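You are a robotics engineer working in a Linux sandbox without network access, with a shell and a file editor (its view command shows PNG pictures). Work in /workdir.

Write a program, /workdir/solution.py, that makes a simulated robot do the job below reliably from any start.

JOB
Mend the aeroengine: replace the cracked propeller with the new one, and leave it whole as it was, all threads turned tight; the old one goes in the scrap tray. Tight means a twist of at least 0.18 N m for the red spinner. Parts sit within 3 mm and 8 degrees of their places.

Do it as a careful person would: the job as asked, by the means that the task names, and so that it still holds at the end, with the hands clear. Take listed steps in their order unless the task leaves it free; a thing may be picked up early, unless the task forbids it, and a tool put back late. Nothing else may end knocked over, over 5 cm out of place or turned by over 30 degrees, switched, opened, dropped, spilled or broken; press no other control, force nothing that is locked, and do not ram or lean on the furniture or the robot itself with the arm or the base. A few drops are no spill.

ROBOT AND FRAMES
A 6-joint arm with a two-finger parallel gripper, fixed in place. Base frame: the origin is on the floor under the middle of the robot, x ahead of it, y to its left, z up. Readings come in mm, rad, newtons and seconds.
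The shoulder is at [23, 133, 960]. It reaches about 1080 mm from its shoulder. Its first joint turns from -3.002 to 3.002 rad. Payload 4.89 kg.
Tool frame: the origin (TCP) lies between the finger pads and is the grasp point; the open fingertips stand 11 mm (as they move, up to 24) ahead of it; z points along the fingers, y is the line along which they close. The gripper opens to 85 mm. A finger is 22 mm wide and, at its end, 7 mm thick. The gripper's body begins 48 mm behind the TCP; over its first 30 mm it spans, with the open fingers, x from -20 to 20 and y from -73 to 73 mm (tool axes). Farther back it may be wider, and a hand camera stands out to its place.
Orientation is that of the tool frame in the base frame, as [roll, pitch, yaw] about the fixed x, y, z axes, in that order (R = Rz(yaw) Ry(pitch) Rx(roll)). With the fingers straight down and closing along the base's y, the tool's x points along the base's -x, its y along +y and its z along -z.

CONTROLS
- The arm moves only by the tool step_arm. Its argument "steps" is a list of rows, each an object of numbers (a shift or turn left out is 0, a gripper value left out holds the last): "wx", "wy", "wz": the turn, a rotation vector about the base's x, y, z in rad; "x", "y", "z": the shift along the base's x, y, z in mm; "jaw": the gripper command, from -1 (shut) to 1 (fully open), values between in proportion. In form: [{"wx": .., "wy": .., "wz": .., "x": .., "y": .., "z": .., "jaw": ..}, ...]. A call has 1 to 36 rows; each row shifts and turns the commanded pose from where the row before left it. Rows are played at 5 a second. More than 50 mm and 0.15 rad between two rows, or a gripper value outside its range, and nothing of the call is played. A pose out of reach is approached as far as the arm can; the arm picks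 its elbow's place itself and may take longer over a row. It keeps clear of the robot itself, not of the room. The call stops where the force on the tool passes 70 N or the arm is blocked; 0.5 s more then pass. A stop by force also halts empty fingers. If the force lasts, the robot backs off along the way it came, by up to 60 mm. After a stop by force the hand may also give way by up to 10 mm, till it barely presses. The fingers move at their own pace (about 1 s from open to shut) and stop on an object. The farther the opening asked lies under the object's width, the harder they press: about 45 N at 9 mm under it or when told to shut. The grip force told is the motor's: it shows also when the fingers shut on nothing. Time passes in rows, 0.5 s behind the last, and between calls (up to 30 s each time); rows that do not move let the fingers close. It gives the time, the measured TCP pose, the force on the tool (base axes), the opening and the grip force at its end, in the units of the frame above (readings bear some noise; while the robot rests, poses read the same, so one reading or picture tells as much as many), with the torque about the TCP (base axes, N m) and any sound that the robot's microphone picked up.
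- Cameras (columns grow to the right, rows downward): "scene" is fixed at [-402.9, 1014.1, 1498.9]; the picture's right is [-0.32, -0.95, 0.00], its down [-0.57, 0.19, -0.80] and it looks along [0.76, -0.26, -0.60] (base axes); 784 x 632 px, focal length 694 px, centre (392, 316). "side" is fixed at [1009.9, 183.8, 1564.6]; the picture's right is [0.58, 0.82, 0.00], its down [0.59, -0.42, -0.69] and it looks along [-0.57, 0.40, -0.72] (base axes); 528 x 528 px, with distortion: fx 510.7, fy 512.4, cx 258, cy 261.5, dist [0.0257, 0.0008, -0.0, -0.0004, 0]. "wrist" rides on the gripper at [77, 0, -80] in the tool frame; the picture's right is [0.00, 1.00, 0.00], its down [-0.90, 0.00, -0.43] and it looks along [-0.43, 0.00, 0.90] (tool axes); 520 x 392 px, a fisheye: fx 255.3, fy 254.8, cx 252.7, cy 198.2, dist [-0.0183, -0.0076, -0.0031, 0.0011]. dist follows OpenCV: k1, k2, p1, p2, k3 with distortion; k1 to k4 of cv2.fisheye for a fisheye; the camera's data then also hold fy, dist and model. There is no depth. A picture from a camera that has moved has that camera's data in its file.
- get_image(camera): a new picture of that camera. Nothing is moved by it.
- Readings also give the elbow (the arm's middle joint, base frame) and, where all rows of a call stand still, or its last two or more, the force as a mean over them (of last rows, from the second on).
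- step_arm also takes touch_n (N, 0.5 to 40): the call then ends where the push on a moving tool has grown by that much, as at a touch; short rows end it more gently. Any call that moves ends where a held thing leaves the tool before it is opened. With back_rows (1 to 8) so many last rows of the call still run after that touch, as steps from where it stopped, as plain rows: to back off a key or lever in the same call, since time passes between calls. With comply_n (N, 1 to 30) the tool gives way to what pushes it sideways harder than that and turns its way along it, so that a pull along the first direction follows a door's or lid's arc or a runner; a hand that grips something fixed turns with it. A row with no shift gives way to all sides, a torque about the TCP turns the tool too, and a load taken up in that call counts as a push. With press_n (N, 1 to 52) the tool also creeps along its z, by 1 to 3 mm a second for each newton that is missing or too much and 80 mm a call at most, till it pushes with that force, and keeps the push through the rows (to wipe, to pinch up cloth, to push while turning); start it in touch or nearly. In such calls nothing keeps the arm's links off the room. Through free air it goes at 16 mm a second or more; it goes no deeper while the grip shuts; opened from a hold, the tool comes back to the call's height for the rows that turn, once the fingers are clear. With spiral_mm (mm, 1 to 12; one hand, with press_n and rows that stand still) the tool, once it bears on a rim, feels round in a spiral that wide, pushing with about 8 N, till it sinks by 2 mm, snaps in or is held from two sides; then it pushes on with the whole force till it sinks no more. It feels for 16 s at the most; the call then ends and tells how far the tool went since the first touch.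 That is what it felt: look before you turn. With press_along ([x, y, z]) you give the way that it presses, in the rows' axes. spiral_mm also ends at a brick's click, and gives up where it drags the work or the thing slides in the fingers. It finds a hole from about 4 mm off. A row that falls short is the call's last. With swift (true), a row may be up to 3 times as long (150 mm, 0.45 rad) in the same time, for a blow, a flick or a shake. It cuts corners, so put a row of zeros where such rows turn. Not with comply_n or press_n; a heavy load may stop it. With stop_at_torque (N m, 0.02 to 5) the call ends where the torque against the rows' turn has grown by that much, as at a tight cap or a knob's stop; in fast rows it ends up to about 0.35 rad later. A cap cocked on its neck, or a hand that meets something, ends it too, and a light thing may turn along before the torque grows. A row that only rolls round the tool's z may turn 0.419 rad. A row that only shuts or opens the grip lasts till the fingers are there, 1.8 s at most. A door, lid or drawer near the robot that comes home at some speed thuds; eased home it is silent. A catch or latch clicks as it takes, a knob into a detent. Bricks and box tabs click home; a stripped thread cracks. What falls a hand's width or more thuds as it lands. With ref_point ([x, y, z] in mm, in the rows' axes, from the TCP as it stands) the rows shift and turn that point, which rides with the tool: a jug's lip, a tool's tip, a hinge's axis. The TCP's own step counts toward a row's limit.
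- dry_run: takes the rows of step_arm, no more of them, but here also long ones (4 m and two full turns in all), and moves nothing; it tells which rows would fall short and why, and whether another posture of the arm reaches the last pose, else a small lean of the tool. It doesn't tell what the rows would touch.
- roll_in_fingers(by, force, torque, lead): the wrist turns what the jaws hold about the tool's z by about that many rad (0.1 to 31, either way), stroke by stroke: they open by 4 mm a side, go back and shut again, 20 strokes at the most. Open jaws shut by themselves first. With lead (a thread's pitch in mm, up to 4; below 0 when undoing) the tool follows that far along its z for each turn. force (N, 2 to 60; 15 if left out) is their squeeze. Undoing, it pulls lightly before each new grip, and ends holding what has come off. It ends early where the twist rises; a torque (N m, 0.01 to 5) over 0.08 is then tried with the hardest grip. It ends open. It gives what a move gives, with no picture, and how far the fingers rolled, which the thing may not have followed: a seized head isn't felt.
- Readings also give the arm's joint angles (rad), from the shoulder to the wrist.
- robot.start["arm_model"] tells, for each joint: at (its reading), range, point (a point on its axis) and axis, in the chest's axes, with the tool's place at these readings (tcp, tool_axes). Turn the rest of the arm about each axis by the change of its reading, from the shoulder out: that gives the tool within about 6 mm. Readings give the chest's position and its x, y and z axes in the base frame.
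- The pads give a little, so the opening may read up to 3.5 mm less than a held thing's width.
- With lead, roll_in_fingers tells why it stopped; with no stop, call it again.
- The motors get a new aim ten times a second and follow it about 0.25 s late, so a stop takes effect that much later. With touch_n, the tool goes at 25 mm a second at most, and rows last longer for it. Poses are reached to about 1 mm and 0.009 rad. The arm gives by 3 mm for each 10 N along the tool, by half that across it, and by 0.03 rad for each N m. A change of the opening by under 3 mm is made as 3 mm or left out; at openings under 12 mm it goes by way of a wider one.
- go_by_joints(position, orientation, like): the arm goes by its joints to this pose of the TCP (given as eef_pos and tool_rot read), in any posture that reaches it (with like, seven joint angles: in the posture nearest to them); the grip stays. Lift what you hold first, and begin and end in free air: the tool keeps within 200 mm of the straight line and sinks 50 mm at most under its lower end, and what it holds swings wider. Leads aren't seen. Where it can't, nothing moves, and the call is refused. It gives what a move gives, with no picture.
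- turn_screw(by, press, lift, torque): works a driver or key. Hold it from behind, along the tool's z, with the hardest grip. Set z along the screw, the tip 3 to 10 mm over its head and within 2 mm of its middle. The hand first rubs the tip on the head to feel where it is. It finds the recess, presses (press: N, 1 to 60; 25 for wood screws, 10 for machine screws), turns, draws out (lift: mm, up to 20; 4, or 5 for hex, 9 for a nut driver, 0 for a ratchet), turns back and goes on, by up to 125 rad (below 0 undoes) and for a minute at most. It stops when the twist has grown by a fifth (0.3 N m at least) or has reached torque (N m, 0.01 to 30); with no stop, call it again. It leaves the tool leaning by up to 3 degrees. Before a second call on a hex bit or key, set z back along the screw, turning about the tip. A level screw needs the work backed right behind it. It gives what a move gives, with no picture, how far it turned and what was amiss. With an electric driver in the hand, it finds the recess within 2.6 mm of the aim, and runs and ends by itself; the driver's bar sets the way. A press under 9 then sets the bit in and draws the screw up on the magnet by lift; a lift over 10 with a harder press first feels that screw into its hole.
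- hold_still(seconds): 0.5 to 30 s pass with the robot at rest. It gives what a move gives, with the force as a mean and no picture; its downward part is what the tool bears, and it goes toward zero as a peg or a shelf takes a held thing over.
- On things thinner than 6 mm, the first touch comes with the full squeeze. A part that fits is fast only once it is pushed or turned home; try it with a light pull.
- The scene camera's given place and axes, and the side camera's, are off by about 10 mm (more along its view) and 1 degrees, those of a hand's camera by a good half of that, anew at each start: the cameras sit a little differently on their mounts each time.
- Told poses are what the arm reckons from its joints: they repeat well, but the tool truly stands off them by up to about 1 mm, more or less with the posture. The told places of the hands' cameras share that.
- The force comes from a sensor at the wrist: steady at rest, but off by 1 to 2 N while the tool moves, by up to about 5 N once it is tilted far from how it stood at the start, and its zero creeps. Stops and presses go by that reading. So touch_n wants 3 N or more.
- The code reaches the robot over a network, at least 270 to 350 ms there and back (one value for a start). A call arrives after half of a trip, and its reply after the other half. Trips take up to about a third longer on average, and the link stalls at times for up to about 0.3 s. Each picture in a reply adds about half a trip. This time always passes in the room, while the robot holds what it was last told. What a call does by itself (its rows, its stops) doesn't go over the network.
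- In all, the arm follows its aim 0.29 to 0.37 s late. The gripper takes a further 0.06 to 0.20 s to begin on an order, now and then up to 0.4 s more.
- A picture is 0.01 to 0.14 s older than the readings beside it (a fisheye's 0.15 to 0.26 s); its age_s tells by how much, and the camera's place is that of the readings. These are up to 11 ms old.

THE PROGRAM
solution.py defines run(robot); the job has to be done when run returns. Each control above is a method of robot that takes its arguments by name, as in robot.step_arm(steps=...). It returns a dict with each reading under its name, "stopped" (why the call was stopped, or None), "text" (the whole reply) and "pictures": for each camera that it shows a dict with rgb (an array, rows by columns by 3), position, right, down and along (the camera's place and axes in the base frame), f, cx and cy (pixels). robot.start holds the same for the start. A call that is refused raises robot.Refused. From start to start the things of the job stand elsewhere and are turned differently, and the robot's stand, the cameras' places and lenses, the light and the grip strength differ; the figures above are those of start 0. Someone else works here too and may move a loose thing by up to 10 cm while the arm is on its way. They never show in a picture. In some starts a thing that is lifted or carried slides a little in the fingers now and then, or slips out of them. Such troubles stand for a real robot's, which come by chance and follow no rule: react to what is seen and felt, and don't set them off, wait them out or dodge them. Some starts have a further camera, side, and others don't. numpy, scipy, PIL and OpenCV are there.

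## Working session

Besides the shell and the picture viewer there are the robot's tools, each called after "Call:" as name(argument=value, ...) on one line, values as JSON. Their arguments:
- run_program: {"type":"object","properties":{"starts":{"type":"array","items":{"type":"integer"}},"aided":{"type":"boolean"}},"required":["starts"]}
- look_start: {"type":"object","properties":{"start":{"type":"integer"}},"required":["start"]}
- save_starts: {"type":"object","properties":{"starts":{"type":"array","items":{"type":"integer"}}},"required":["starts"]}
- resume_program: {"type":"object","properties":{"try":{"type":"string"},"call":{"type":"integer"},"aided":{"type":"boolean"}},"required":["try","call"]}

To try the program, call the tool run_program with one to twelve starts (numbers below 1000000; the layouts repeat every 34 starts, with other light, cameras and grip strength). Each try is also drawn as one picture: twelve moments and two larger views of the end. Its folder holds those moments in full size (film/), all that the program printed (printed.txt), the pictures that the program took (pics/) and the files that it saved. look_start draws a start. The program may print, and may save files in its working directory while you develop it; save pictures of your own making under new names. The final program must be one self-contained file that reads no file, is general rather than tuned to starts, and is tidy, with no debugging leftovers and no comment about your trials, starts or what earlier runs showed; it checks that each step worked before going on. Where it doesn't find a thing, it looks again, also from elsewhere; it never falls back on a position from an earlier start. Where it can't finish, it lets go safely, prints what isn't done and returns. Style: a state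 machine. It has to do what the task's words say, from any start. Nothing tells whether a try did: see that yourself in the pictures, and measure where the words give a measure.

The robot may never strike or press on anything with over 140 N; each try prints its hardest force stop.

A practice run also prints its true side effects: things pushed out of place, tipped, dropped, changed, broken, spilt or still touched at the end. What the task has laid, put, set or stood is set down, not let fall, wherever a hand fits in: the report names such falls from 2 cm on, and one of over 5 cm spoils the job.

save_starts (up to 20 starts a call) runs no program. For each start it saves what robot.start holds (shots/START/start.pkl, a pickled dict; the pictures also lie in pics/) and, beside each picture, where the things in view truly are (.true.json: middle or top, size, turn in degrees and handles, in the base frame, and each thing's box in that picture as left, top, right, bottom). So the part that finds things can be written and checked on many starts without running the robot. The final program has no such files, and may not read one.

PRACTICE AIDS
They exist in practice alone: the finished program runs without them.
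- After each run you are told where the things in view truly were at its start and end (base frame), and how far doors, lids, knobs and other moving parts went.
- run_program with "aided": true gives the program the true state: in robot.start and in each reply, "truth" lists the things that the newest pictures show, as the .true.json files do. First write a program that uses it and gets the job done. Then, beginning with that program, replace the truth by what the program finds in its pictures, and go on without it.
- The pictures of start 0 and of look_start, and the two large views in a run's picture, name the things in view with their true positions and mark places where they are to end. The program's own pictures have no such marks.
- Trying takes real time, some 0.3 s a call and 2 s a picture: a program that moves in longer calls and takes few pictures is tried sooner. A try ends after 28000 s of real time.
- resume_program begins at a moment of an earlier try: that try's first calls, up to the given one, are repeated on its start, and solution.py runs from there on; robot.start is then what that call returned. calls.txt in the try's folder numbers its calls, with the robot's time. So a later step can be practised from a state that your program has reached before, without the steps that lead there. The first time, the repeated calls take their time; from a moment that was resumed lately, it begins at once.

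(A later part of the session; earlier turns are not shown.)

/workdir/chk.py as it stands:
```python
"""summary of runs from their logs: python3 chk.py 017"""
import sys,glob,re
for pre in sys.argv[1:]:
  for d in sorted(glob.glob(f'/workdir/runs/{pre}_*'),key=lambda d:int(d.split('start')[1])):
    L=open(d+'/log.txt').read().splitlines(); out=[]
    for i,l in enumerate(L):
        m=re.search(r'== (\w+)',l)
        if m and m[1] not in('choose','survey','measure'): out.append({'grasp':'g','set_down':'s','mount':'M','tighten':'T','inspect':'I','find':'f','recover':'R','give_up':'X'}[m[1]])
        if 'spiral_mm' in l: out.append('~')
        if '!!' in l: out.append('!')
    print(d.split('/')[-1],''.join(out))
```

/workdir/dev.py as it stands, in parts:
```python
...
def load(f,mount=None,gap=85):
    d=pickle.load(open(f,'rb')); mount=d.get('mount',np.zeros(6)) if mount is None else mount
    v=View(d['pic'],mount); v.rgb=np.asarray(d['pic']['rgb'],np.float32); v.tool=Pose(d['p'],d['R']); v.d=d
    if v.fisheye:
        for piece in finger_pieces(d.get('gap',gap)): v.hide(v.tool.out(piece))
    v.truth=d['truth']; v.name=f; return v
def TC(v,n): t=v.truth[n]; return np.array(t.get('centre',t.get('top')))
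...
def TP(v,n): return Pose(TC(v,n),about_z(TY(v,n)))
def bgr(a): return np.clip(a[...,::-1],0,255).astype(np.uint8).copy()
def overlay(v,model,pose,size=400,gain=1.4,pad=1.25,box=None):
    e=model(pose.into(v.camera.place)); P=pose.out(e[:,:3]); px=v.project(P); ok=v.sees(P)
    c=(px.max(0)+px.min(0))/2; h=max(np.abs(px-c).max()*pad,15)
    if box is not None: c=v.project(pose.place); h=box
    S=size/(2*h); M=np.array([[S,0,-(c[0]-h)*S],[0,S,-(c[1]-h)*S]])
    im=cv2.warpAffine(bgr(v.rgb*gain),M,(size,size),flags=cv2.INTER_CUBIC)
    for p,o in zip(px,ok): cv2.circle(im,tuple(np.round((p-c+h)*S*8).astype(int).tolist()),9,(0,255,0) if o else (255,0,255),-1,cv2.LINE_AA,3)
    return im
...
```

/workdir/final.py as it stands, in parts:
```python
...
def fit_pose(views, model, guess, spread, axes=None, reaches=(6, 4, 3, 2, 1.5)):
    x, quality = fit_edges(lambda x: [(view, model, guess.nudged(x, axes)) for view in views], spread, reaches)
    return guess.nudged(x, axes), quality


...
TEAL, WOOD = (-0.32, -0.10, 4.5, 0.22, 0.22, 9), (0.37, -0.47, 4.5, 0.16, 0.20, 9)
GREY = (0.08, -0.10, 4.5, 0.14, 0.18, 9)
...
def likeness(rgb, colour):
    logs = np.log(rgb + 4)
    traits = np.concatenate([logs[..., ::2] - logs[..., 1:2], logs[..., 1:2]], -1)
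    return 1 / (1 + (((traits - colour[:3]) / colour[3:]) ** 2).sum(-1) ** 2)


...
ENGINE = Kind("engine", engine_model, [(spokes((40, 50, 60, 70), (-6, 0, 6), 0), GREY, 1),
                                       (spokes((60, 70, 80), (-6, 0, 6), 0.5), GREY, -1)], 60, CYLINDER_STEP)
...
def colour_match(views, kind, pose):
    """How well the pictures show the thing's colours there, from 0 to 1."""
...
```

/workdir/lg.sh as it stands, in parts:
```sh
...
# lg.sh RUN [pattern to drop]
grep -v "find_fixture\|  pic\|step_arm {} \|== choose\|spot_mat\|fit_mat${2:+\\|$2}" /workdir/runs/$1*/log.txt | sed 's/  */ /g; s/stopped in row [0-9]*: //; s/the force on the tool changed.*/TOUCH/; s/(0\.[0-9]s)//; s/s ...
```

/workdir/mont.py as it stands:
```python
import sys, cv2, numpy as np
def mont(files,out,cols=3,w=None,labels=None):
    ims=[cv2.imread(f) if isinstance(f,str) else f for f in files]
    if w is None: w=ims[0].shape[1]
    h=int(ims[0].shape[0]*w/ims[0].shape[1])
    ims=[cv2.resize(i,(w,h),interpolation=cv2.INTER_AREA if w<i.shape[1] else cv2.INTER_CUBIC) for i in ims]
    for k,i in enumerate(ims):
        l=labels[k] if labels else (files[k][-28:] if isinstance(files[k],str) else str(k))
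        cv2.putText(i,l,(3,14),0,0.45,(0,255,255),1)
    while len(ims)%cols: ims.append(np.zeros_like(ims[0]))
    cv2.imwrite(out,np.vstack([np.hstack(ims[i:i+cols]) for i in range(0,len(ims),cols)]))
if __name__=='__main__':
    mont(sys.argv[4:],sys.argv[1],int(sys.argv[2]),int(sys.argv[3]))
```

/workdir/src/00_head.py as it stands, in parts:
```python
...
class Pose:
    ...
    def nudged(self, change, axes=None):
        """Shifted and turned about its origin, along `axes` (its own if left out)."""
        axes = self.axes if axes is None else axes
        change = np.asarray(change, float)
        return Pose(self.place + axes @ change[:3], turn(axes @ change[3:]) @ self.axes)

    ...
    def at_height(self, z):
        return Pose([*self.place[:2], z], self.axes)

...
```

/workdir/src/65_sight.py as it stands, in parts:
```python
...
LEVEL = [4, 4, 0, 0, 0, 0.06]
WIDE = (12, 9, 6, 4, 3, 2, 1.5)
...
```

Call:
run_program(starts=[56,43,47,48,50,52,54,55,58,59,61,63], aided=true)

```text
start 56: the program ran to its end; ended at 798 s after 251 calls; force stops 0; side effects: none; picture: runs/020_start56/film.png
truly, at the start (base frame, mm): model aeroengine middle [666.0, 631.0, 850.0], turned -57.0 degrees; new propeller middle [594.0, 750.0, 796.0], turned 48.0 degrees; hub plate middle [665.0, 631.0, 895.0], turned -57.0 degrees; red spinner middle [665.0, 631.0, 918.0], turned -57.0 degrees; cracked propeller middle [665.0, 631.0, 884.0], turned -57.0 degrees; scrap tray top [821.0, 459.0, 793.0], turned -45.0 degrees
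truly, at the end (base frame, mm): model aeroengine middle [666.0, 632.0, 850.0], turned -57.0 degrees; new propeller middle [665.0, 631.0, 884.0], turned 122.0 degrees; hub plate middle [665.0, 631.0, 895.0], turned -52.0 degrees; red spinner middle [665.0, 631.0, 918.0], turned 69.0 degrees; cracked propeller middle [822.0, 459.0, 800.0], turned -135.0 degrees; scrap tray top [821.0, 459.0, 793.0], turned -45.0 degrees; scrap tray middle [821.0, 459.0, 801.0], turned -45.0 degrees; teal project board middle [666.0, 615.0, 784.0], turned -45.0 degrees; pencil middle [902.0, 725.0, 784.0], turned 43.0 degrees; magnifying glass middle [1025.0, 672.0, 789.0], turned 25.0 degrees; steel parts dish middle [813.0, 806.0, 801.0], turned -45.0 degrees
truly, parts that move: timer dial turns from 0 (shut) to 355 (open) degrees: 0 at the start, 0 to 0 on the way, 0 at the end; right mouse button turns from 0 (shut) to 2 (open) degrees: -0 at the start, -0 to -0 on the way, -0 at the end; scroll wheel turns from 0 (shut) to 360 (open) degrees: 0 at the start, 0 to 0 on the way, 0 at the end; left mouse button turns from 0 (shut) to 2 (open) degrees: -0 at the start, -0 to -0 on the way, -0 at the end
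The new propeller is on, the spinner is tight and the cracked propeller lies in the tray.

start 43: the program ran to its end; ended at 674 s after 218 calls; force stops 0; side effects: none; picture: runs/020_start43/film.png
truly, at the start (base frame, mm): model aeroengine middle [566.0, 660.0, 850.0], turned -102.0 degrees; new propeller middle [406.0, 754.0, 796.0], turned 32.0 degrees; hub plate middle [565.0, 661.0, 895.0], turned -102.0 degrees; red spinner middle [565.0, 661.0, 918.0], turned -102.0 degrees; cracked propeller middle [565.0, 661.0, 884.0], turned -102.0 degrees; scrap tray top [750.0, 482.0, 793.0], turned -43.0 degrees
truly, at the end (base frame, mm): model aeroengine middle [565.0, 661.0, 850.0], turned -103.0 degrees; new propeller middle [564.0, 661.0, 884.0], turned 77.0 degrees; hub plate middle [564.0, 661.0, 895.0], turned -104.0 degrees; red spinner middle [564.0, 661.0, 918.0], turned 32.0 degrees; cracked propeller middle [751.0, 482.0, 800.0], turned -134.0 degrees; scrap tray top [750.0, 482.0, 793.0], turned -43.0 degrees; scrap tray middle [750.0, 482.0, 801.0], turned -43.0 degrees; teal project board middle [590.0, 633.0, 784.0], turned -43.0 degrees; pencil middle [795.0, 760.0, 784.0], turned 43.0 degrees; magnifying glass middle [919.0, 707.0, 789.0], turned 25.0 degrees; steel parts dish middle [707.0, 841.0, 801.0], turned -45.0 degrees
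truly, parts that move: timer dial turns from 0 (shut) to 355 (open) degrees: 0 at the start, 0 to 0 on the way, 0 at the end; right mouse button turns from 0 (shut) to 2 (open) degrees: -0 at the start, -0 to -0 on the way, -0 at the end; scroll wheel turns from 0 (shut) to 360 (open) degrees: 0 at the start, 0 to 0 on the way, 0 at the end; tweezer leg turns from 0 (shut) to 6 (open) degrees: -0 at the start, -0 to -0 on the way, -0 at the end
Trouble in grasp: the part slipped out of the fingers.
The new propeller is on, the spinner is tight and the cracked propeller lies in the tray.

start 47: the program ran to its end; ended at 663 s after 207 calls; force stops 0; side effects: none; picture: runs/020_start47/film.png
truly, at the start (base frame, mm): model aeroengine middle [600.0, 578.0, 850.0], turned -99.0 degrees; new propeller middle [485.0, 716.0, 796.0], turned 60.0 degrees; hub plate middle [599.0, 578.0, 895.0], turned -99.0 degrees; red spinner middle [599.0, 578.0, 918.0], turned -99.0 degrees; cracked propeller middle [599.0, 578.0, 884.0], turned -99.0 degrees; scrap tray top [802.0, 372.0, 793.0], turned -46.0 degrees; teal project board middle [649.0, 530.0, 784.0], turned -46.0 degrees
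truly, at the end (base frame, mm): model aeroengine middle [600.0, 578.0, 850.0], turned -100.0 degrees; new propeller middle [599.0, 578.0, 884.0], turned 80.0 degrees; hub plate middle [599.0, 578.0, 895.0], turned -99.0 degrees; red spinner middle [599.0, 578.0, 918.0], turned 43.0 degrees; cracked propeller middle [802.0, 371.0, 800.0], turned -136.0 degrees; scrap tray top [802.0, 372.0, 793.0], turned -46.0 degrees; scrap tray middle [802.0, 372.0, 801.0], turned -46.0 degrees; teal project board middle [649.0, 531.0, 784.0], turned -46.0 degrees; pencil middle [831.0, 654.0, 784.0], turned 43.0 degrees; magnifying glass middle [955.0, 601.0, 789.0], turned 25.0 degrees; steel parts dish middle [742.0, 735.0, 801.0], turned -45.0 degrees
truly, parts that move: timer dial turns from 0 (shut) to 355 (open) degrees: 0 at the start, 0 to 0 on the way, 0 at the end; right mouse button turns from 0 (shut) to 2 (open) degrees: -0 at the start, -0 to -0 on the way, -0 at the end; scroll wheel turns from 0 (shut) to 360 (open) degrees: 0 at the start, 0 to 0 on the way, 0 at the end; left mouse button turns from 0 (shut) to 2 (open) degrees: -0 at the start, -0 to -0 on the way, -0 at the end; tweezer leg turns from 0 (shut) to 6 (open) degrees: -0 at the start, -0 to -0 on the way, -0 at the end
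Trouble in grasp: the fingers missed the hub plate.
The new propeller is on, the spinner is tight and the cracked propeller lies in the tray.

start 48: the program ran to its end; ended at 714 s after 252 calls; force stops 0; side effects: none; picture: runs/020_start48/film.png
truly, at the start (base frame, mm): model aeroengine middle [594.0, 677.0, 850.0], turned -31.0 degrees; new propeller middle [430.0, 744.0, 796.0], turned -157.0 degrees; hub plate middle [593.0, 676.0, 895.0], turned -31.0 degrees; red spinner middle [593.0, 676.0, 918.0], turned -31.0 degrees; cracked propeller middle [593.0, 676.0, 884.0], turned -31.0 degrees; scrap tray top [699.0, 534.0, 793.0], turned -45.0 degrees; scrap tray middle [699.0, 534.0, 801.0], turned -45.0 degrees; teal project board middle [542.0, 688.0, 784.0], turned -45.0 degrees
truly, at the end (base frame, mm): model aeroengine middle [594.0, 677.0, 850.0], turned -33.0 degrees; new propeller middle [593.0, 675.0, 884.0], turned 147.0 degrees; hub plate middle [593.0, 676.0, 895.0], turned -45.0 degrees; red spinner middle [593.0, 676.0, 918.0], turned -65.0 degrees; cracked propeller middle [702.0, 535.0, 800.0], turned 45.0 degrees; scrap tray top [699.0, 534.0, 793.0], turned -45.0 degrees; scrap tray middle [699.0, 534.0, 801.0], turned -45.0 degrees; teal project board middle [542.0, 688.0, 784.0], turned -45.0 degrees; pencil middle [760.0, 795.0, 784.0], turned 43.0 degrees; magnifying glass middle [884.0, 742.0, 789.0], turned 25.0 degrees; steel parts dish middle [672.0, 877.0, 801.0], turned -45.0 degrees
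truly, parts that move: timer dial turns from 0 (shut) to 355 (open) degrees: 0 at the start, 0 to 0 on the way, 0 at the end; right mouse button turns from 0 (shut) to 2 (open) degrees: -0 at the start, -0 to -0 on the way, -0 at the end; scroll wheel turns from 0 (shut) to 360 (open) degrees: 0 at the start, 0 to 0 on the way, 0 at the end; left mouse button turns from 0 (shut) to 2 (open) degrees: -0 at the start, -0 to -0 on the way, -0 at the end
The new propeller is on, the spinner is tight and the cracked propeller lies in the tray.

start 50: the program ran to its end; ended at 639 s after 214 calls; force stops 0; side effects: none; picture: runs/020_start50/film.png
truly, at the start (base frame, mm): model aeroengine middle [583.0, 633.0, 850.0], turned -57.0 degrees; new propeller middle [478.0, 809.0, 796.0], turned 97.0 degrees; hub plate middle [582.0, 632.0, 895.0], turned -57.0 degrees; red spinner middle [582.0, 632.0, 918.0], turned -57.0 degrees; cracked propeller middle [582.0, 632.0, 884.0], turned -57.0 degrees; scrap tray top [783.0, 471.0, 793.0], turned -43.0 degrees
truly, at the end (base frame, mm): model aeroengine middle [583.0, 633.0, 850.0], turned -58.0 degrees; new propeller middle [581.0, 633.0, 884.0], turned 122.0 degrees; hub plate middle [582.0, 633.0, 895.0], turned -40.0 degrees; red spinner middle [581.0, 633.0, 918.0], turned 76.0 degrees; cracked propeller middle [783.0, 470.0, 800.0], turned -133.0 degrees; scrap tray top [783.0, 471.0, 793.0], turned -43.0 degrees; scrap tray middle [783.0, 471.0, 801.0], turned -43.0 degrees; teal project board middle [622.0, 621.0, 784.0], turned -43.0 degrees; pencil middle [795.0, 760.0, 784.0], turned 43.0 degrees; magnifying glass middle [919.0, 707.0, 789.0], turned 25.0 degrees;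 steel parts dish middle [707.0, 841.0, 801.0], turned -45.0 degrees
truly, parts that move: timer dial turns from 0 (shut) to 355 (open) degrees: 0 at the start, 0 to 0 on the way, 0 at the end; right mouse button turns from 0 (shut) to 2 (open) degrees: -0 at the start, -0 to -0 on the way, -0 at the end; left mouse button turns from 0 (shut) to 2 (open) degrees: -0 at the start, -0 to -0 on the way, -0 at the end; parts case lid turns from 0 (shut) to 115 (open) degrees: -0 at the start, -0 to -0 on the way, -0 at the end; nipper handle turns from 0 (shut) to 18 (open) degrees: -0 at the start, -0 to -0 on the way, -0 at the end; tweezer leg turns from 0 (shut) to 6 (open) degrees: -0 at the start, -0 to -0 on the way, -0 at the end; scroll wheel turns from 0 (shut) to 360 (open) degrees: 0 at the start, 0 to 0 on the way, 0 at the end
Trouble in grasp: the part slipped out of the fingers.
The new propeller is on, the spinner is tight and the cracked propeller lies in the tray.

start 52: the program ran to its end; ended at 176 s after 122 calls; force stops 0; side effects: none; picture: runs/020_start52/film.png
truly, at the start (base frame, mm): model aeroengine middle [593.0, 530.0, 850.0], turned -16.0 degrees; new propeller middle [503.0, 742.0, 796.0], turned -110.0 degrees; hub plate middle [593.0, 529.0, 895.0], turned -16.0 degrees; red spinner middle [593.0, 529.0, 918.0], turned -16.0 degrees; cracked propeller middle [593.0, 529.0, 884.0], turned -16.0 degrees; scrap tray top [770.0, 383.0, 793.0], turned -47.0 degrees
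truly, at the end (base frame, mm): model aeroengine middle [593.0, 530.0, 850.0], turned -16.0 degrees; new propeller middle [503.0, 742.0, 796.0], turned -110.0 degrees; hub plate middle [593.0, 529.0, 895.0], turned -16.0 degrees; red spinner middle [593.0, 529.0, 918.0], turned -16.0 degrees; cracked propeller middle [593.0, 529.0, 884.0], turned -16.0 degrees; scrap tray top [770.0, 383.0, 793.0], turned -47.0 degrees; teal project board middle [619.0, 543.0, 784.0], turned -47.0 degrees; scrap tray middle [770.0, 383.0, 801.0], turned -47.0 degrees; timer dial middle [643.0, 806.0, 828.0], turned to 0.0 degrees (shut 0.0, open 355.0); steel parts dish middle [742.0, 735.0, 801.0], turned -45.0 degrees; pencil middle [831.0, 654.0, 784.0], turned 43.0 degrees; kitchen timer middle [643.0, 806.0, 797.0], turned -45.0 degrees
truly, parts that move: timer dial turns from 0 (shut) to 355 (open) degrees: 0 at the start, 0 to 0 on the way, 0 at the end; right mouse button turns from 0 (shut) to 2 (open) degrees: -0 at the start, -0 to -0 on the way, -0 at the end; scroll wheel turns from 0 (shut) to 360 (open) degrees: 0 at the start, 0 to 0 on the way, 0 at the end; left mouse button turns from 0 (shut) to 2 (open) degrees: -0 at the start, -0 to -0 on the way, -0 at the end
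Trouble in survey: the engine is not to be seen.
Trouble in survey: the engine is not to be seen.
Trouble in grasp: the engine is gone from its place.
Trouble in grasp: the engine is gone from its place.
Trouble in grasp: the engine is gone from its place.
Trouble in grasp: the engine is gone from its place.
Trouble in grasp: the engine is gone from its place.
Trouble in grasp: the engine is gone from its place.
Trouble in grasp: the engine is gone from its place.
Trouble in grasp: the engine is gone from its place.
Trouble in grasp: the engine is gone from its place.
Trouble in grasp: the engine is gone from its place.
Trouble in grasp: the engine is gone from its place.
Trouble in grasp: the engine is gone from its place.
Not done: mounting the new propeller, mounting the hub plate, mounting the spinner, tightening the spinner, scrapping the cracked propeller

start 54: the program ran to its end; ended at 690 s after 233 calls; force stops 0; side effects: none; picture: runs/020_start54/film.png
truly, at the start (base frame, mm): model aeroengine middle [647.0, 623.0, 850.0], turned -60.0 degrees; new propeller middle [482.0, 726.0, 796.0], turned 78.0 degrees; hub plate middle [646.0, 623.0, 895.0], turned -60.0 degrees; red spinner middle [646.0, 623.0, 918.0], turned -60.0 degrees; cracked propeller middle [646.0, 623.0, 884.0], turned -60.0 degrees; scrap tray top [756.0, 471.0, 793.0], turned -46.0 degrees
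truly, at the end (base frame, mm): model aeroengine middle [647.0, 623.0, 850.0], turned -61.0 degrees; new propeller middle [646.0, 623.0, 884.0], turned 119.0 degrees; hub plate middle [645.0, 623.0, 895.0], turned -76.0 degrees; red spinner middle [645.0, 623.0, 918.0], turned 113.0 degrees; cracked propeller middle [756.0, 470.0, 800.0], turned -136.0 degrees; scrap tray top [756.0, 471.0, 793.0], turned -46.0 degrees; scrap tray middle [756.0, 471.0, 801.0], turned -46.0 degrees; teal project board middle [602.0, 628.0, 784.0], turned -46.0 degrees; pencil middle [795.0, 760.0, 784.0], turned 43.0 degrees; magnifying glass middle [919.0, 707.0, 789.0], turned 25.0 degrees; steel parts dish middle [707.0, 841.0, 801.0], turned -45.0 degrees
truly, parts that move: timer dial turns from 0 (shut) to 355 (open) degrees: 0 at the start, 0 to 0 on the way, 0 at the end; right mouse button turns from 0 (shut) to 2 (open) degrees: -0 at the start, -0 to -0 on the way, -0 at the end; scroll wheel turns from 0 (shut) to 360 (open) degrees: 0 at the start, 0 to 0 on the way, 0 at the end; left mouse button turns from 0 (shut) to 2 (open) degrees: -0 at the start, -0 to -0 on the way, -0 at the end
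Trouble in grasp: the fingers missed the new propeller.
Trouble in mount: the part slipped out of the fingers.
The new propeller is on, the spinner is tight and the cracked propeller lies in the tray.

start 55: the program ran to its end; ended at 692 s after 216 calls; force stops 0; side effects: none; picture: runs/020_start55/film.png
truly, at the start (base frame, mm): model aeroengine middle [470.0, 608.0, 850.0], turned -88.0 degrees; new propeller middle [352.0, 712.0, 796.0], turned 30.0 degrees; hub plate middle [469.0, 608.0, 895.0], turned -88.0 degrees; red spinner middle [469.0, 608.0, 918.0], turned -88.0 degrees; cracked propeller middle [469.0, 608.0, 884.0], turned -88.0 degrees; scrap tray top [652.0, 426.0, 793.0], turned -46.0 degrees
truly, at the end (base frame, mm): model aeroengine middle [469.0, 609.0, 850.0], turned -89.0 degrees; new propeller middle [468.0, 608.0, 884.0], turned 91.0 degrees; hub plate middle [468.0, 609.0, 895.0], turned -90.0 degrees; red spinner middle [468.0, 609.0, 918.0], turned 57.0 degrees; cracked propeller middle [657.0, 429.0, 800.0], turned -136.0 degrees; scrap tray top [652.0, 426.0, 793.0], turned -46.0 degrees; scrap tray middle [652.0, 426.0, 801.0], turned -46.0 degrees; teal project board middle [498.0, 584.0, 784.0], turned -46.0 degrees; pencil middle [725.0, 689.0, 784.0], turned 43.0 degrees; magnifying glass middle [849.0, 636.0, 789.0], turned 25.0 degrees; steel parts dish middle [636.0, 771.0, 801.0], turned -45.0 degrees
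truly, parts that move: timer dial turns from 0 (shut) to 355 (open) degrees: 0 at the start, 0 to 0 on the way, 0 at the end; right mouse button turns from 0 (shut) to 2 (open) degrees: -0 at the start, -0 to -0 on the way, -0 at the end; left mouse button turns from 0 (shut) to 2 (open) degrees: -0 at the start, -0 to -0 on the way, -0 at the end; scroll wheel turns from 0 (shut) to 360 (open) degrees: 0 at the start, 0 to 0 on the way, 0 at the end; turntable switch turns from 0 (shut) to 24 (open) degrees: -0 at the start, -0 to -0 on the way, -0 at the end
The new propeller is on, the spinner is tight and the cracked propeller lies in the tray.

start 58: the program ran to its end; ended at 620 s after 191 calls; force stops 0; side effects: none; picture: runs/020_start58/film.png
truly, at the start (base frame, mm): model aeroengine middle [633.0, 550.0, 850.0], turned -63.0 degrees; new propeller middle [529.0, 689.0, 796.0], turned -111.0 degrees; hub plate middle [632.0, 549.0, 895.0], turned -63.0 degrees; red spinner middle [632.0, 549.0, 918.0], turned -63.0 degrees; cracked propeller middle [632.0, 549.0, 884.0], turned -63.0 degrees; scrap tray top [747.0, 405.0, 793.0], turned -45.0 degrees; teal project board middle [591.0, 561.0, 784.0], turned -45.0 degrees; aeroengine leaflet middle [237.0, 921.0, 913.0], turned -43.0 degrees
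truly, at the end (base frame, mm): model aeroengine middle [633.0, 550.0, 850.0], turned -63.0 degrees; new propeller middle [631.0, 549.0, 884.0], turned -63.0 degrees; hub plate middle [632.0, 549.0, 895.0], turned -75.0 degrees; red spinner middle [632.0, 549.0, 918.0], turned 71.0 degrees; cracked propeller middle [746.0, 404.0, 800.0], turned -135.0 degrees; scrap tray top [747.0, 405.0, 793.0], turned -45.0 degrees; scrap tray middle [747.0, 405.0, 801.0], turned -45.0 degrees; teal project board middle [591.0, 561.0, 784.0], turned -45.0 degrees; pencil middle [795.0, 689.0, 784.0], turned 43.0 degrees; magnifying glass middle [919.0, 636.0, 789.0], turned 25.0 degrees; steel parts dish middle [707.0, 771.0, 801.0], turned -45.0 degrees
truly, parts that move: timer dial turns from 0 (shut) to 355 (open) degrees: 0 at the start, 0 to 0 on the way, 0 at the end; right mouse button turns from 0 (shut) to 2 (open) degrees: -0 at the start, -0 to -0 on the way, -0 at the end; left mouse button turns from 0 (shut) to 2 (open) degrees: -0 at the start, -0 to -0 on the way, -0 at the end; scroll wheel turns from 0 (shut) to 360 (open) degrees: 0 at the start, 0 to 0 on the way, 0 at the end; tweezer leg turns from 0 (shut) to 6 (open) degrees: -0 at the start, -0 to -0 on the way, -0 at the end
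The new propeller is on, the spinner is tight and the cracked propeller lies in the tray.

start 59: the program ran to its end; ended at 608 s after 185 calls; force stops 0; side effects: none; picture: runs/020_start59/film.png
truly, at the start (base frame, mm): model aeroengine middle [639.0, 589.0, 850.0], turned -14.0 degrees; new propeller middle [494.0, 707.0, 796.0], turned 38.0 degrees; hub plate middle [638.0, 588.0, 895.0], turned -14.0 degrees; red spinner middle [638.0, 588.0, 918.0], turned -14.0 degrees; cracked propeller middle [638.0, 588.0, 884.0], turned -14.0 degrees; scrap tray top [830.0, 390.0, 793.0], turned -48.0 degrees; teal project board middle [682.0, 553.0, 784.0], turned -48.0 degrees
truly, at the end (base frame, mm): model aeroengine middle [638.0, 589.0, 850.0], turned -14.0 degrees; new propeller middle [638.0, 587.0, 884.0], turned -14.0 degrees; hub plate middle [638.0, 587.0, 895.0], turned 4.0 degrees; red spinner middle [638.0, 588.0, 918.0], turned 104.0 degrees; cracked propeller middle [835.0, 392.0, 800.0], turned 42.0 degrees; scrap tray top [830.0, 390.0, 793.0], turned -48.0 degrees; scrap tray middle [830.0, 390.0, 801.0], turned -48.0 degrees; teal project board middle [682.0, 553.0, 784.0], turned -48.0 degrees; pencil middle [866.0, 690.0, 784.0], turned 43.0 degrees; magnifying glass middle [990.0, 637.0, 789.0], turned 25.0 degrees; steel parts dish middle [778.0, 771.0, 801.0], turned -45.0 degrees
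truly, parts that move: timer dial turns from 0 (shut) to 355 (open) degrees: 0 at the start, 0 to 0 on the way, 0 at the end; right mouse button turns from 0 (shut) to 2 (open) degrees: -0 at the start, -0 to -0 on the way, -0 at the end; scroll wheel turns from 0 (shut) to 360 (open) degrees: 0 at the start, 0 to 0 on the way, 0 at the end; left mouse button turns from 0 (shut) to 2 (open) degrees: -0 at the start, -0 to -0 on the way, -0 at the end; nipper handle turns from 0 (shut) to 18 (open) degrees: -0 at the start, -0 to -0 on the way, -0 at the end
The new propeller is on, the spinner is tight and the cracked propeller lies in the tray.

start 61: the program ran to its end; ended at 667 s after 222 calls; force stops 0; side effects: none; picture: runs/020_start61/film.png
truly, at the start (base frame, mm): model aeroengine middle [589.0, 532.0, 850.0], turned -47.0 degrees; new propeller middle [507.0, 712.0, 796.0], turned 164.0 degrees; hub plate middle [588.0, 531.0, 895.0], turned -47.0 degrees; red spinner middle [588.0, 531.0, 918.0], turned -47.0 degrees; cracked propeller middle [588.0, 531.0, 884.0], turned -47.0 degrees; scrap tray top [702.0, 374.0, 793.0], turned -48.0 degrees; scrap tray middle [702.0, 374.0, 801.0], turned -48.0 degrees; teal project board middle [555.0, 538.0, 784.0], turned -48.0 degrees
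truly, at the end (base frame, mm): model aeroengine middle [587.0, 532.0, 850.0], turned -50.0 degrees; new propeller middle [586.0, 531.0, 884.0], turned 130.0 degrees; hub plate middle [587.0, 531.0, 895.0], turned -50.0 degrees; red spinner middle [586.0, 531.0, 918.0], turned 56.0 degrees; cracked propeller middle [701.0, 374.0, 800.0], turned 42.0 degrees; scrap tray top [702.0, 374.0, 793.0], turned -48.0 degrees; scrap tray middle [702.0, 374.0, 801.0], turned -48.0 degrees; teal project board middle [555.0, 538.0, 784.0], turned -48.0 degrees; pencil middle [760.0, 654.0, 784.0], turned 43.0 degrees; magnifying glass middle [884.0, 601.0, 789.0], turned 25.0 degrees; steel parts dish middle [672.0, 735.0, 801.0], turned -45.0 degrees
truly, parts that move: timer dial turns from 0 (shut) to 355 (open) degrees: 0 at the start, 0 to 0 on the way, 0 at the end; right mouse button turns from 0 (shut) to 2 (open) degrees: -0 at the start, -0 to -0 on the way, -0 at the end; scroll wheel turns from 0 (shut) to 360 (open) degrees: 0 at the start, 0 to 0 on the way, 0 at the end; left mouse button turns from 0 (shut) to 2 (open) degrees: -0 at the start, -0 to -0 on the way, -0 at the end; nipper handle turns from 0 (shut) to 18 (open) degrees: -0 at the start, -0 to -0 on the way, -0 at the end
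The new propeller is on, the spinner is tight and the cracked propeller lies in the tray.

start 63: the program ran to its end; ended at 201 s after 111 calls; force stops 0; side effects: none; picture: runs/020_start63/film.png
truly, at the start (base frame, mm): model aeroengine middle [571.0, 700.0, 850.0], turned -53.0 degrees; new propeller middle [453.0, 801.0, 796.0], turned 43.0 degrees; hub plate middle [570.0, 699.0, 895.0], turned -53.0 degrees; red spinner middle [570.0, 699.0, 918.0], turned -53.0 degrees; cracked propeller middle [570.0, 699.0, 884.0], turned -53.0 degrees; scrap tray top [754.0, 474.0, 793.0], turned -47.0 degrees; teal project board middle [605.0, 635.0, 784.0], turned -47.0 degrees
truly, at the end (base frame, mm): model aeroengine middle [571.0, 700.0, 850.0], turned -53.0 degrees; new propeller middle [453.0, 801.0, 796.0], turned 43.0 degrees; hub plate middle [570.0, 699.0, 895.0], turned -53.0 degrees; red spinner middle [570.0, 699.0, 918.0], turned -53.0 degrees; cracked propeller middle [570.0, 699.0, 884.0], turned -53.0 degrees; scrap tray top [754.0, 474.0, 793.0], turned -47.0 degrees; teal project board middle [605.0, 635.0, 784.0], turned -47.0 degrees; timer dial middle [643.0, 877.0, 828.0], turned to 0.0 degrees (shut 0.0, open 355.0); scrap tray middle [754.0, 474.0, 801.0], turned -47.0 degrees; steel parts dish middle [742.0, 806.0, 801.0], turned -45.0 degrees; kitchen timer middle [643.0, 877.0, 797.0], turned -45.0 degrees; pencil middle [831.0, 725.0, 784.0], turned 43.0 degrees; black computer mouse middle [600.0, 998.0, 801.0], turned -42.0 degrees
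truly, parts that move: timer dial turns from 0 (shut) to 355 (open) degrees: 0 at the start, 0 to 0 on the way, 0 at the end
Trouble in survey: the engine is not to be seen.
Trouble in survey: the engine is not to be seen.
Trouble in survey: the engine is not to be seen.
Trouble in survey: the engine is not to be seen.
Trouble in survey: the engine is not to be seen.
Trouble in survey: the engine is not to be seen.
Trouble in survey: the engine is not to be seen.
Trouble in survey: the engine is not to be seen.
Trouble in survey: the engine is not to be seen.
Trouble in survey: the engine is not to be seen.
Trouble in survey: the engine is not to be seen.
Trouble in survey: the engine is not to be seen.
Trouble in survey: the engine is not to be seen.
Trouble in survey: the engine is not to be seen.
Not done: mounting the new propeller, mounting the hub plate, mounting the spinner, tightening the spinner, scrapping the cracked propeller
```

```bash
cd /workdir && python3 chk.py 020; for s in 52 63; do grep "find_fixture\|calibrate\|fit_mat" runs/020_start$s/log.txt | sed 's/  */ /g' | cut -c1-190 | head -14; done; cat > t29.py <<'EOF'
from dev import *
ims=[]
for f in ['020_start52/001','020_start52/012','020_start63/001']:
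    v=load('runs/'+f+'.pkl'); p=TP(v,'model aeroengine').at_height(789)
    T=Pose([*TC(v,'red spinner')[:2],789])
    r=max((fit_pose([v],engine_model,T.nudged([0,0,0,0,0,a]),LEVEL,reaches=WIDE[1:]) for a in np.arange(0,0.9,0.1)),key=lambda r:r[1])
    print(f,r[1],colour_match([v],ENGINE,r[0]))
    ims.append(np.vstack([bgr(v.rgb),bgr(np.repeat(likeness(v.smooth,GREY)[...,None],3,2)*255),overlay(v,engine_model,r[0],520,1.0)[60:460]]))
cv2.imwrite('v/a.png',np.hstack(ims))
EOF
python3 t29.py
```

```text
020_start43 fgsgsg!RfgsgM~gM~gMTI
020_start47 fgsgsgsgM~g!RgM~gMTI
020_start48 fgsgsgsgM~gM~gMsgMsgMTI
020_start50 fgsgsgsg!RfgM~gMgMTI
020_start52 !R!Rfg!Rg!Rg!Rg!Rg!Rg!Rg!Rg!Rg!Rg!Rg!Rg!X
020_start54 fgsgsgsg!RgM~gM!RfgM~gMTI
020_start55 fgsgsgsgM~~gM~gsgM~TI
020_start56 fgsgsgsgsgM~~gM~gMTI
020_start58 fgsgsgsgM~~gMgMTI
020_start59 fgsgsgsgM~gM~gMTI
020_start61 fgsgsgsfgsgM~gM~gM~TI
020_start63 !R!R!R!R!R!R!R!R!R!R!R!R!R!X
 5 #2 fit_mat P[608.7 563.3 800. ][ 0. 0. -45.9] -> P[617.1 553. 796.4][ 0. 0. -46.9] q0.86 (0.0s)
 9 #4 fit_mat P[617.1 553. 796.4][ 0. 0. -46.9] -> P[615.9 554.5 792.9][ 0. 0. -47.] q0.77 q0.78 q0.76 (0.0s)
 9 #4 find_fixture engine None 0.40 -> None q0.19 q0.29 q0.10 q0.21 (0.1s)
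 19 #10 fit_mat P[622.6 548.9 800. ][ 0. 0. -45.9] -> P[615.9 554.1 793.9][ 0. 0. -46.9] q0.71 q0.73 q0.71 (0.0s)
 22 #12 fit_mat P[615.9 554.1 793.9][ 0. 0. -46.9] -> P[615.6 554.7 792.6][ 0. 0. -47.] q0.80 q0.79 q0.80 (0.0s)
 22 #12 find_fixture engine None 0.40 -> None q0.83 q0.12 q0.18 q0.14 (0.1s)
 32 #18 fit_mat P[622.6 548.9 800. ][ 0. 0. -45.9] -> P[615.6 554.5 793.1][ 0. 0. -47.] q0.80 q0.80 q0.81 (0.0s)
 36 #20 fit_mat P[615.6 554.5 793.1][ 0. 0. -47.] -> P[615.6 554.4 792.8][ 0. 0. -47.] q0.80 q0.80 q0.80 (0.0s)
 36 #20 find_fixture engine None 0.40 -> P[591.1 537.3 792.8][ 0. 0. -29.] q0.78 q0.11 q0.10 q0.17 (0.1s)
 50 #26 find_fixture engine P[591.1 537.3 792.8][ 0. 0. -29.] 0.40 -> None q0.68 q0.68 q0.19 q0.25 q0.12 (0.1s)
 50 #26 calibrate [0. 0. 0. 0. 0. 0.] 10 -> [-3.1 -1.9 -1.9 0. -0. -0. ] q0.77 (0.2s)
 65 #34 calibrate [-3.1 -1.9 -1.9 0. -0. -0. ] 0 -> [-3.1 -3.3 0.7 0. -0. -0. ] q0.76 (0.2s)
 65 #34 find_fixture scrap tray None 0.45 -> P[776.3 387. 789.2][ 0. 0. 43.] q0.77 q0.77 q0.68 q0.54 (0.1s)
 70 #38 find_fixture engine P[592.6 529.6 789.2][ 0. 0. -28.6] 0.45 -> P[592.5 529.3 789.2][ 0. 0. -28.6] q0.80 (0.0s)
 5 #2 fit_mat P[588.3 654.6 660. ][ 0. 0. -49.4] -> P[590. 661.3 634.3][ 0. 0. -47.6] q0.60 q0.60 q0.60 (0.0s)
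 10 #4 fit_mat P[590. 661.3 634.3][ 0. 0. -47.6] -> P[615.3 630.1 681.3][ 0. 0. -47.5] q0.53 q0.51 q0.53 (0.0s)
 10 #4 find_fixture engine None 0.40 -> None q0.09 q0.16 q0.15 q0.13 (0.1s)
 20 #10 fit_mat P[580.7 648.1 720. ][ 0. 0. -45.9] -> P[581.8 657.8 721.6][ 0. 0. -47.5] q0.57 q0.57 q0.58 (0.0s)
 24 #12 fit_mat P[581.8 657.8 721.6][ 0. 0. -47.5] -> P[568.9 681.7 732. ][ 0. 0. -47.6] q0.63 q0.63 q0.53 (0.0s)
 24 #12 find_fixture engine None 0.40 -> None q0.24 q0.28 q0.20 q0.05 (0.1s)
 35 #18 fit_mat P[580.7 648.1 680. ][ 0. 0. -45.9] -> P[583.4 656.3 684.5][ 0. 0. -47.5] q0.62 q0.63 q0.62 (0.0s)
 39 #20 fit_mat P[583.4 656.3 684.5][ 0. 0. -47.5] -> P[592. 659.1 699.2][ 0. 0. -47.6] q0.58 q0.58 q0.58 (0.0s)
 39 #20 find_fixture engine None 0.40 -> None q0.30 q0.12 q0.23 q0.14 (0.1s)
 49 #26 fit_mat P[588.3 654.6 700. ][ 0. 0. -45.9] -> P[583.2 656.3 699.7][ 0. 0. -47.5] q0.59 q0.59 q0.58 (0.0s)
 53 #28 fit_mat P[583.2 656.3 699.7][ 0. 0. -47.5] -> P[568.9 682.3 736.8][ 0. 0. -47.6] q0.58 q0.64 q0.57 (0.0s)
 53 #28 find_fixture engine None 0.40 -> None q0.19 q0.26 q0.17 q0.16 (0.1s)
 64 #34 fit_mat P[580.7 648.1 700. ][ 0. 0. -45.9] -> P[583.4 656.2 693.5][ 0. 0. -47.5] q0.58 q0.58 q0.58 (0.0s)
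 67 #36 fit_mat P[583.4 656.2 693.5][ 0. 0. -47.5] -> P[592.6 658.9 695.5][ 0. 0. -47.6] q0.57 q0.57 q0.57 (0.0s)
020_start52/001 0.8100477418090942 0.29285504342308477
020_start52/012 0.7691223314153453 0.3072256297775034
020_start63/001 0.43702085597832185 0.5426910746814284
```

View /workdir/v/a.png

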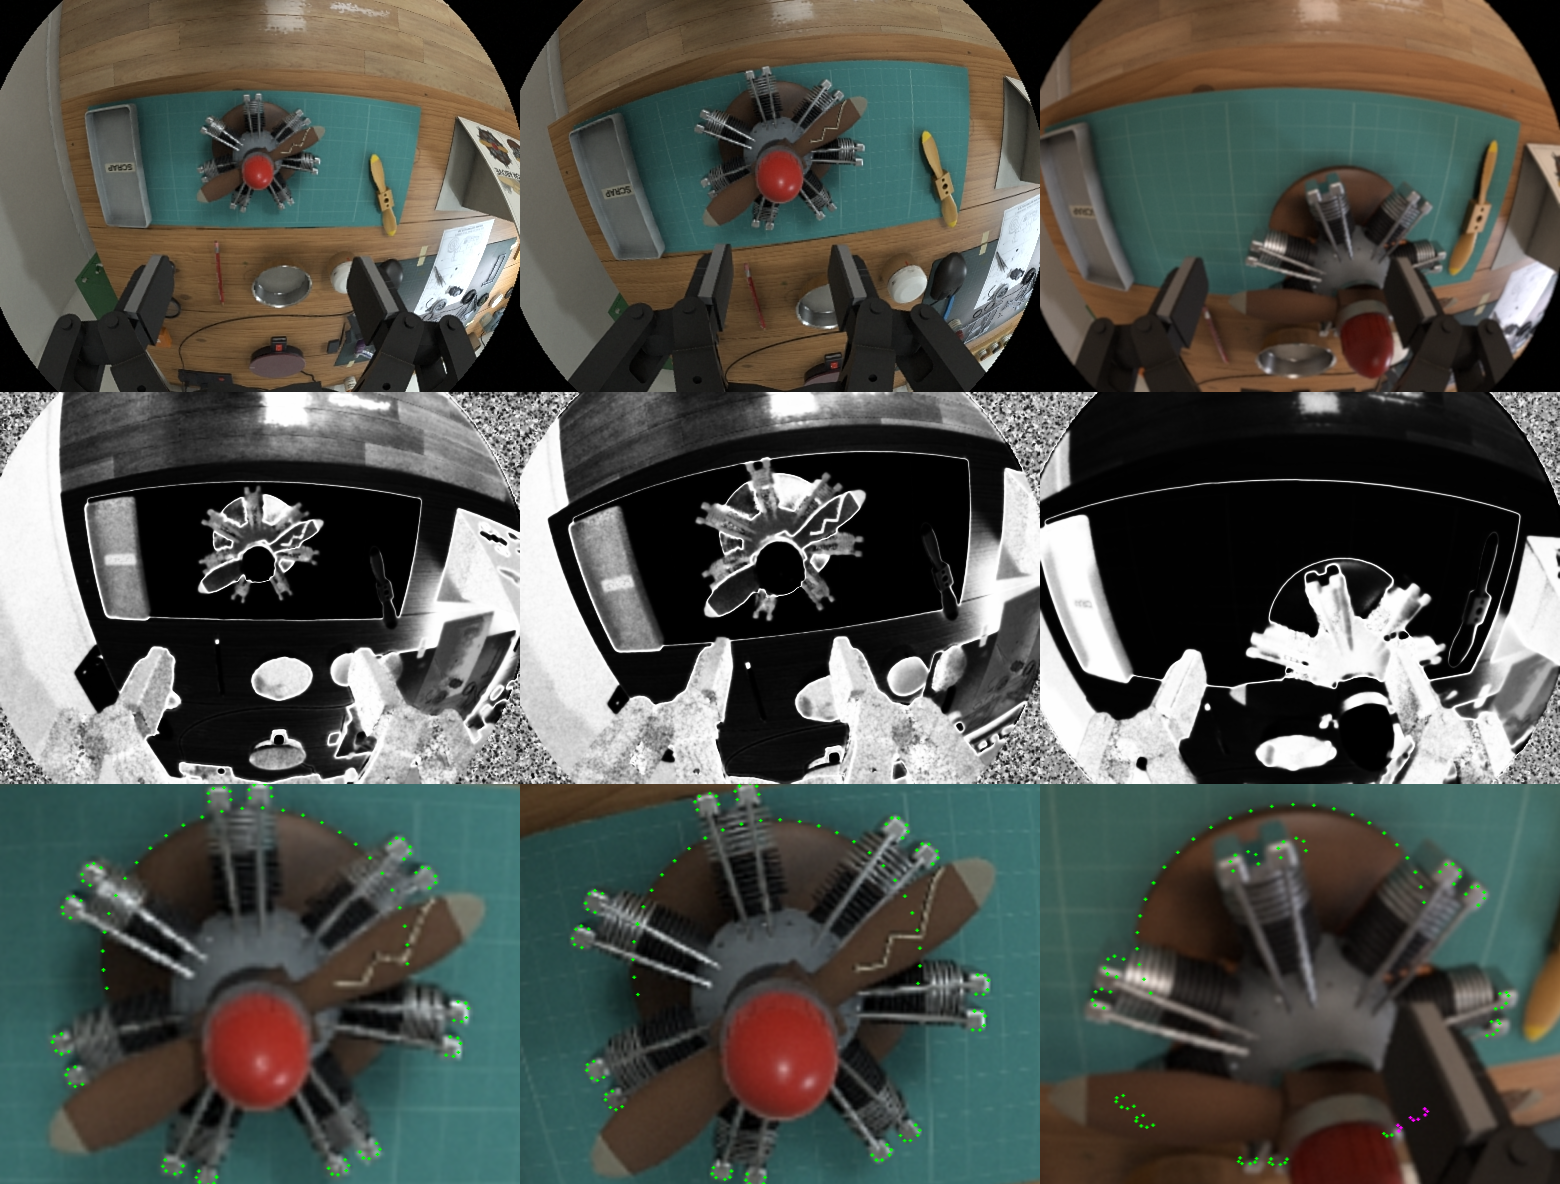

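Call:
save_starts(starts=[52,63,200,201,202,203,204,205,206,207,208,209,210,211,212,213,214,215,216,217])

```text
shots/52: start.pkl, pics/000_scene.true.json, pics/000_wrist.true.json, pics/000_side.true.json
shots/63: start.pkl, pics/000_scene.true.json, pics/000_wrist.true.json, pics/000_side.true.json
shots/200: start.pkl, pics/000_scene.true.json, pics/000_wrist.true.json, pics/000_side.true.json
shots/201: start.pkl, pics/000_scene.true.json, pics/000_wrist.true.json, pics/000_side.true.json
shots/202: start.pkl, pics/000_scene.true.json, pics/000_wrist.true.json, pics/000_side.true.json
shots/203: start.pkl, pics/000_scene.true.json, pics/000_wrist.true.json, pics/000_side.true.json
shots/204: start.pkl, pics/000_scene.true.json, pics/000_wrist.true.json, pics/000_side.true.json
shots/205: start.pkl, pics/000_scene.true.json, pics/000_wrist.true.json, pics/000_side.true.json
shots/206: start.pkl, pics/000_scene.true.json, pics/000_wrist.true.json, pics/000_side.true.json
shots/207: start.pkl, pics/000_scene.true.json, pics/000_wrist.true.json, pics/000_side.true.json
shots/208: start.pkl, pics/000_scene.true.json, pics/000_wrist.true.json, pics/000_side.true.json
shots/209: start.pkl, pics/000_scene.true.json, pics/000_wrist.true.json, pics/000_side.true.json
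shots/210: start.pkl, pics/000_scene.true.json, pics/000_wrist.true.json, pics/000_side.true.json
shots/211: start.pkl, pics/000_scene.true.json, pics/000_wrist.true.json, pics/000_side.true.json
shots/212: start.pkl, pics/000_scene.true.json, pics/000_wrist.true.json, pics/000_side.true.json
shots/213: start.pkl, pics/000_scene.true.json, pics/000_wrist.true.json, pics/000_side.true.json
shots/214: start.pkl, pics/000_scene.true.json, pics/000_wrist.true.json, pics/000_side.true.json
shots/215: start.pkl, pics/000_scene.true.json, pics/000_wrist.true.json, pics/000_side.true.json
shots/216: start.pkl, pics/000_scene.true.json, pics/000_wrist.true.json, pics/000_side.true.json
shots/217: start.pkl, pics/000_scene.true.json, pics/000_wrist.true.json, pics/000_side.true.json
```

Call:
save_starts(starts=[218,219,220,221,222,223,224,225,226,227,228,229,230,231,232,233,234,235,236,237])

```text
shots/218: start.pkl, pics/000_scene.true.json, pics/000_wrist.true.json, pics/000_side.true.json
shots/219: start.pkl, pics/000_scene.true.json, pics/000_wrist.true.json, pics/000_side.true.json
shots/220: start.pkl, pics/000_scene.true.json, pics/000_wrist.true.json, pics/000_side.true.json
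shots/221: start.pkl, pics/000_scene.true.json, pics/000_wrist.true.json, pics/000_side.true.json
shots/222: start.pkl, pics/000_scene.true.json, pics/000_wrist.true.json, pics/000_side.true.json
shots/223: start.pkl, pics/000_scene.true.json, pics/000_wrist.true.json, pics/000_side.true.json
shots/224: start.pkl, pics/000_scene.true.json, pics/000_wrist.true.json, pics/000_side.true.json
shots/225: start.pkl, pics/000_scene.true.json, pics/000_wrist.true.json, pics/000_side.true.json
shots/226: start.pkl, pics/000_scene.true.json, pics/000_wrist.true.json, pics/000_side.true.json
shots/227: start.pkl, pics/000_scene.true.json, pics/000_wrist.true.json, pics/000_side.true.json
shots/228: start.pkl, pics/000_scene.true.json, pics/000_wrist.true.json, pics/000_side.true.json
shots/229: start.pkl, pics/000_scene.true.json, pics/000_wrist.true.json, pics/000_side.true.json
shots/230: start.pkl, pics/000_scene.true.json, pics/000_wrist.true.json, pics/000_side.true.json
shots/231: start.pkl, pics/000_scene.true.json, pics/000_wrist.true.json, pics/000_side.true.json
shots/232: start.pkl, pics/000_scene.true.json, pics/000_wrist.true.json, pics/000_side.true.json
shots/233: start.pkl, pics/000_scene.true.json, pics/000_wrist.true.json, pics/000_side.true.json
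shots/234: start.pkl, pics/000_scene.true.json, pics/000_wrist.true.json, pics/000_side.true.json
shots/235: start.pkl, pics/000_scene.true.json, pics/000_wrist.true.json, pics/000_side.true.json
shots/236: start.pkl, pics/000_scene.true.json, pics/000_wrist.true.json, pics/000_side.true.json
shots/237: start.pkl, pics/000_scene.true.json, pics/000_wrist.true.json, pics/000_side.true.json
```

```bash
cd /workdir && grep "spot_mat\|pic" runs/020_start63/log.txt | sed 's/  */ /g' | cut -c1-170 | head -5; cat > t30.py <<'EOF'
from dev import *
ims=[]
for f in ['020_start63/000','020_start52/000']:
    v=load('runs/'+f+'.pkl')
    ims.append(np.hstack([bgr(v.rgb)]+[bgr(np.repeat(likeness(v.smooth,c)[...,None],3,2)*255) for c in (TEAL,WOOD)]))
cv2.imwrite('v/a.png',np.vstack(ims))
EOF
python3 t30.py
```

```text
 0 #0 spot_mat P[300. 0. 0.][0. 0. 0.] [940. 900. 860. 820. 780. 740. 700. 660.] -> P[610. 660. 780.][ 0. 0. -49.4] (2.2s)
 5 #2 pic 0 P[ 566.6 618.5 1115.8][-179.9 -0.2 -139.5]
 5 #2 spot_mat P[610. 660. 780.][ 0. 0. -49.4] [660. 680. 700. 720. 740. 760. 780. 800. 820. 840. 860. 880. 900.] -> P[588.3 654.6 660. ][ 0. 0. -49.4] (1.6s)
 10 #4 pic 1 P[560.6 634.1 914. ][ 179.6 0.3 -137.4]
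 16 #8 spot_mat P[300. 0. 0.][0. 0. 0.] [940. 900. 860. 820. 780. 740. 700. 660.] -> P[610. 660. 780.][ 0. 0. -49.4] (2.2s)
```

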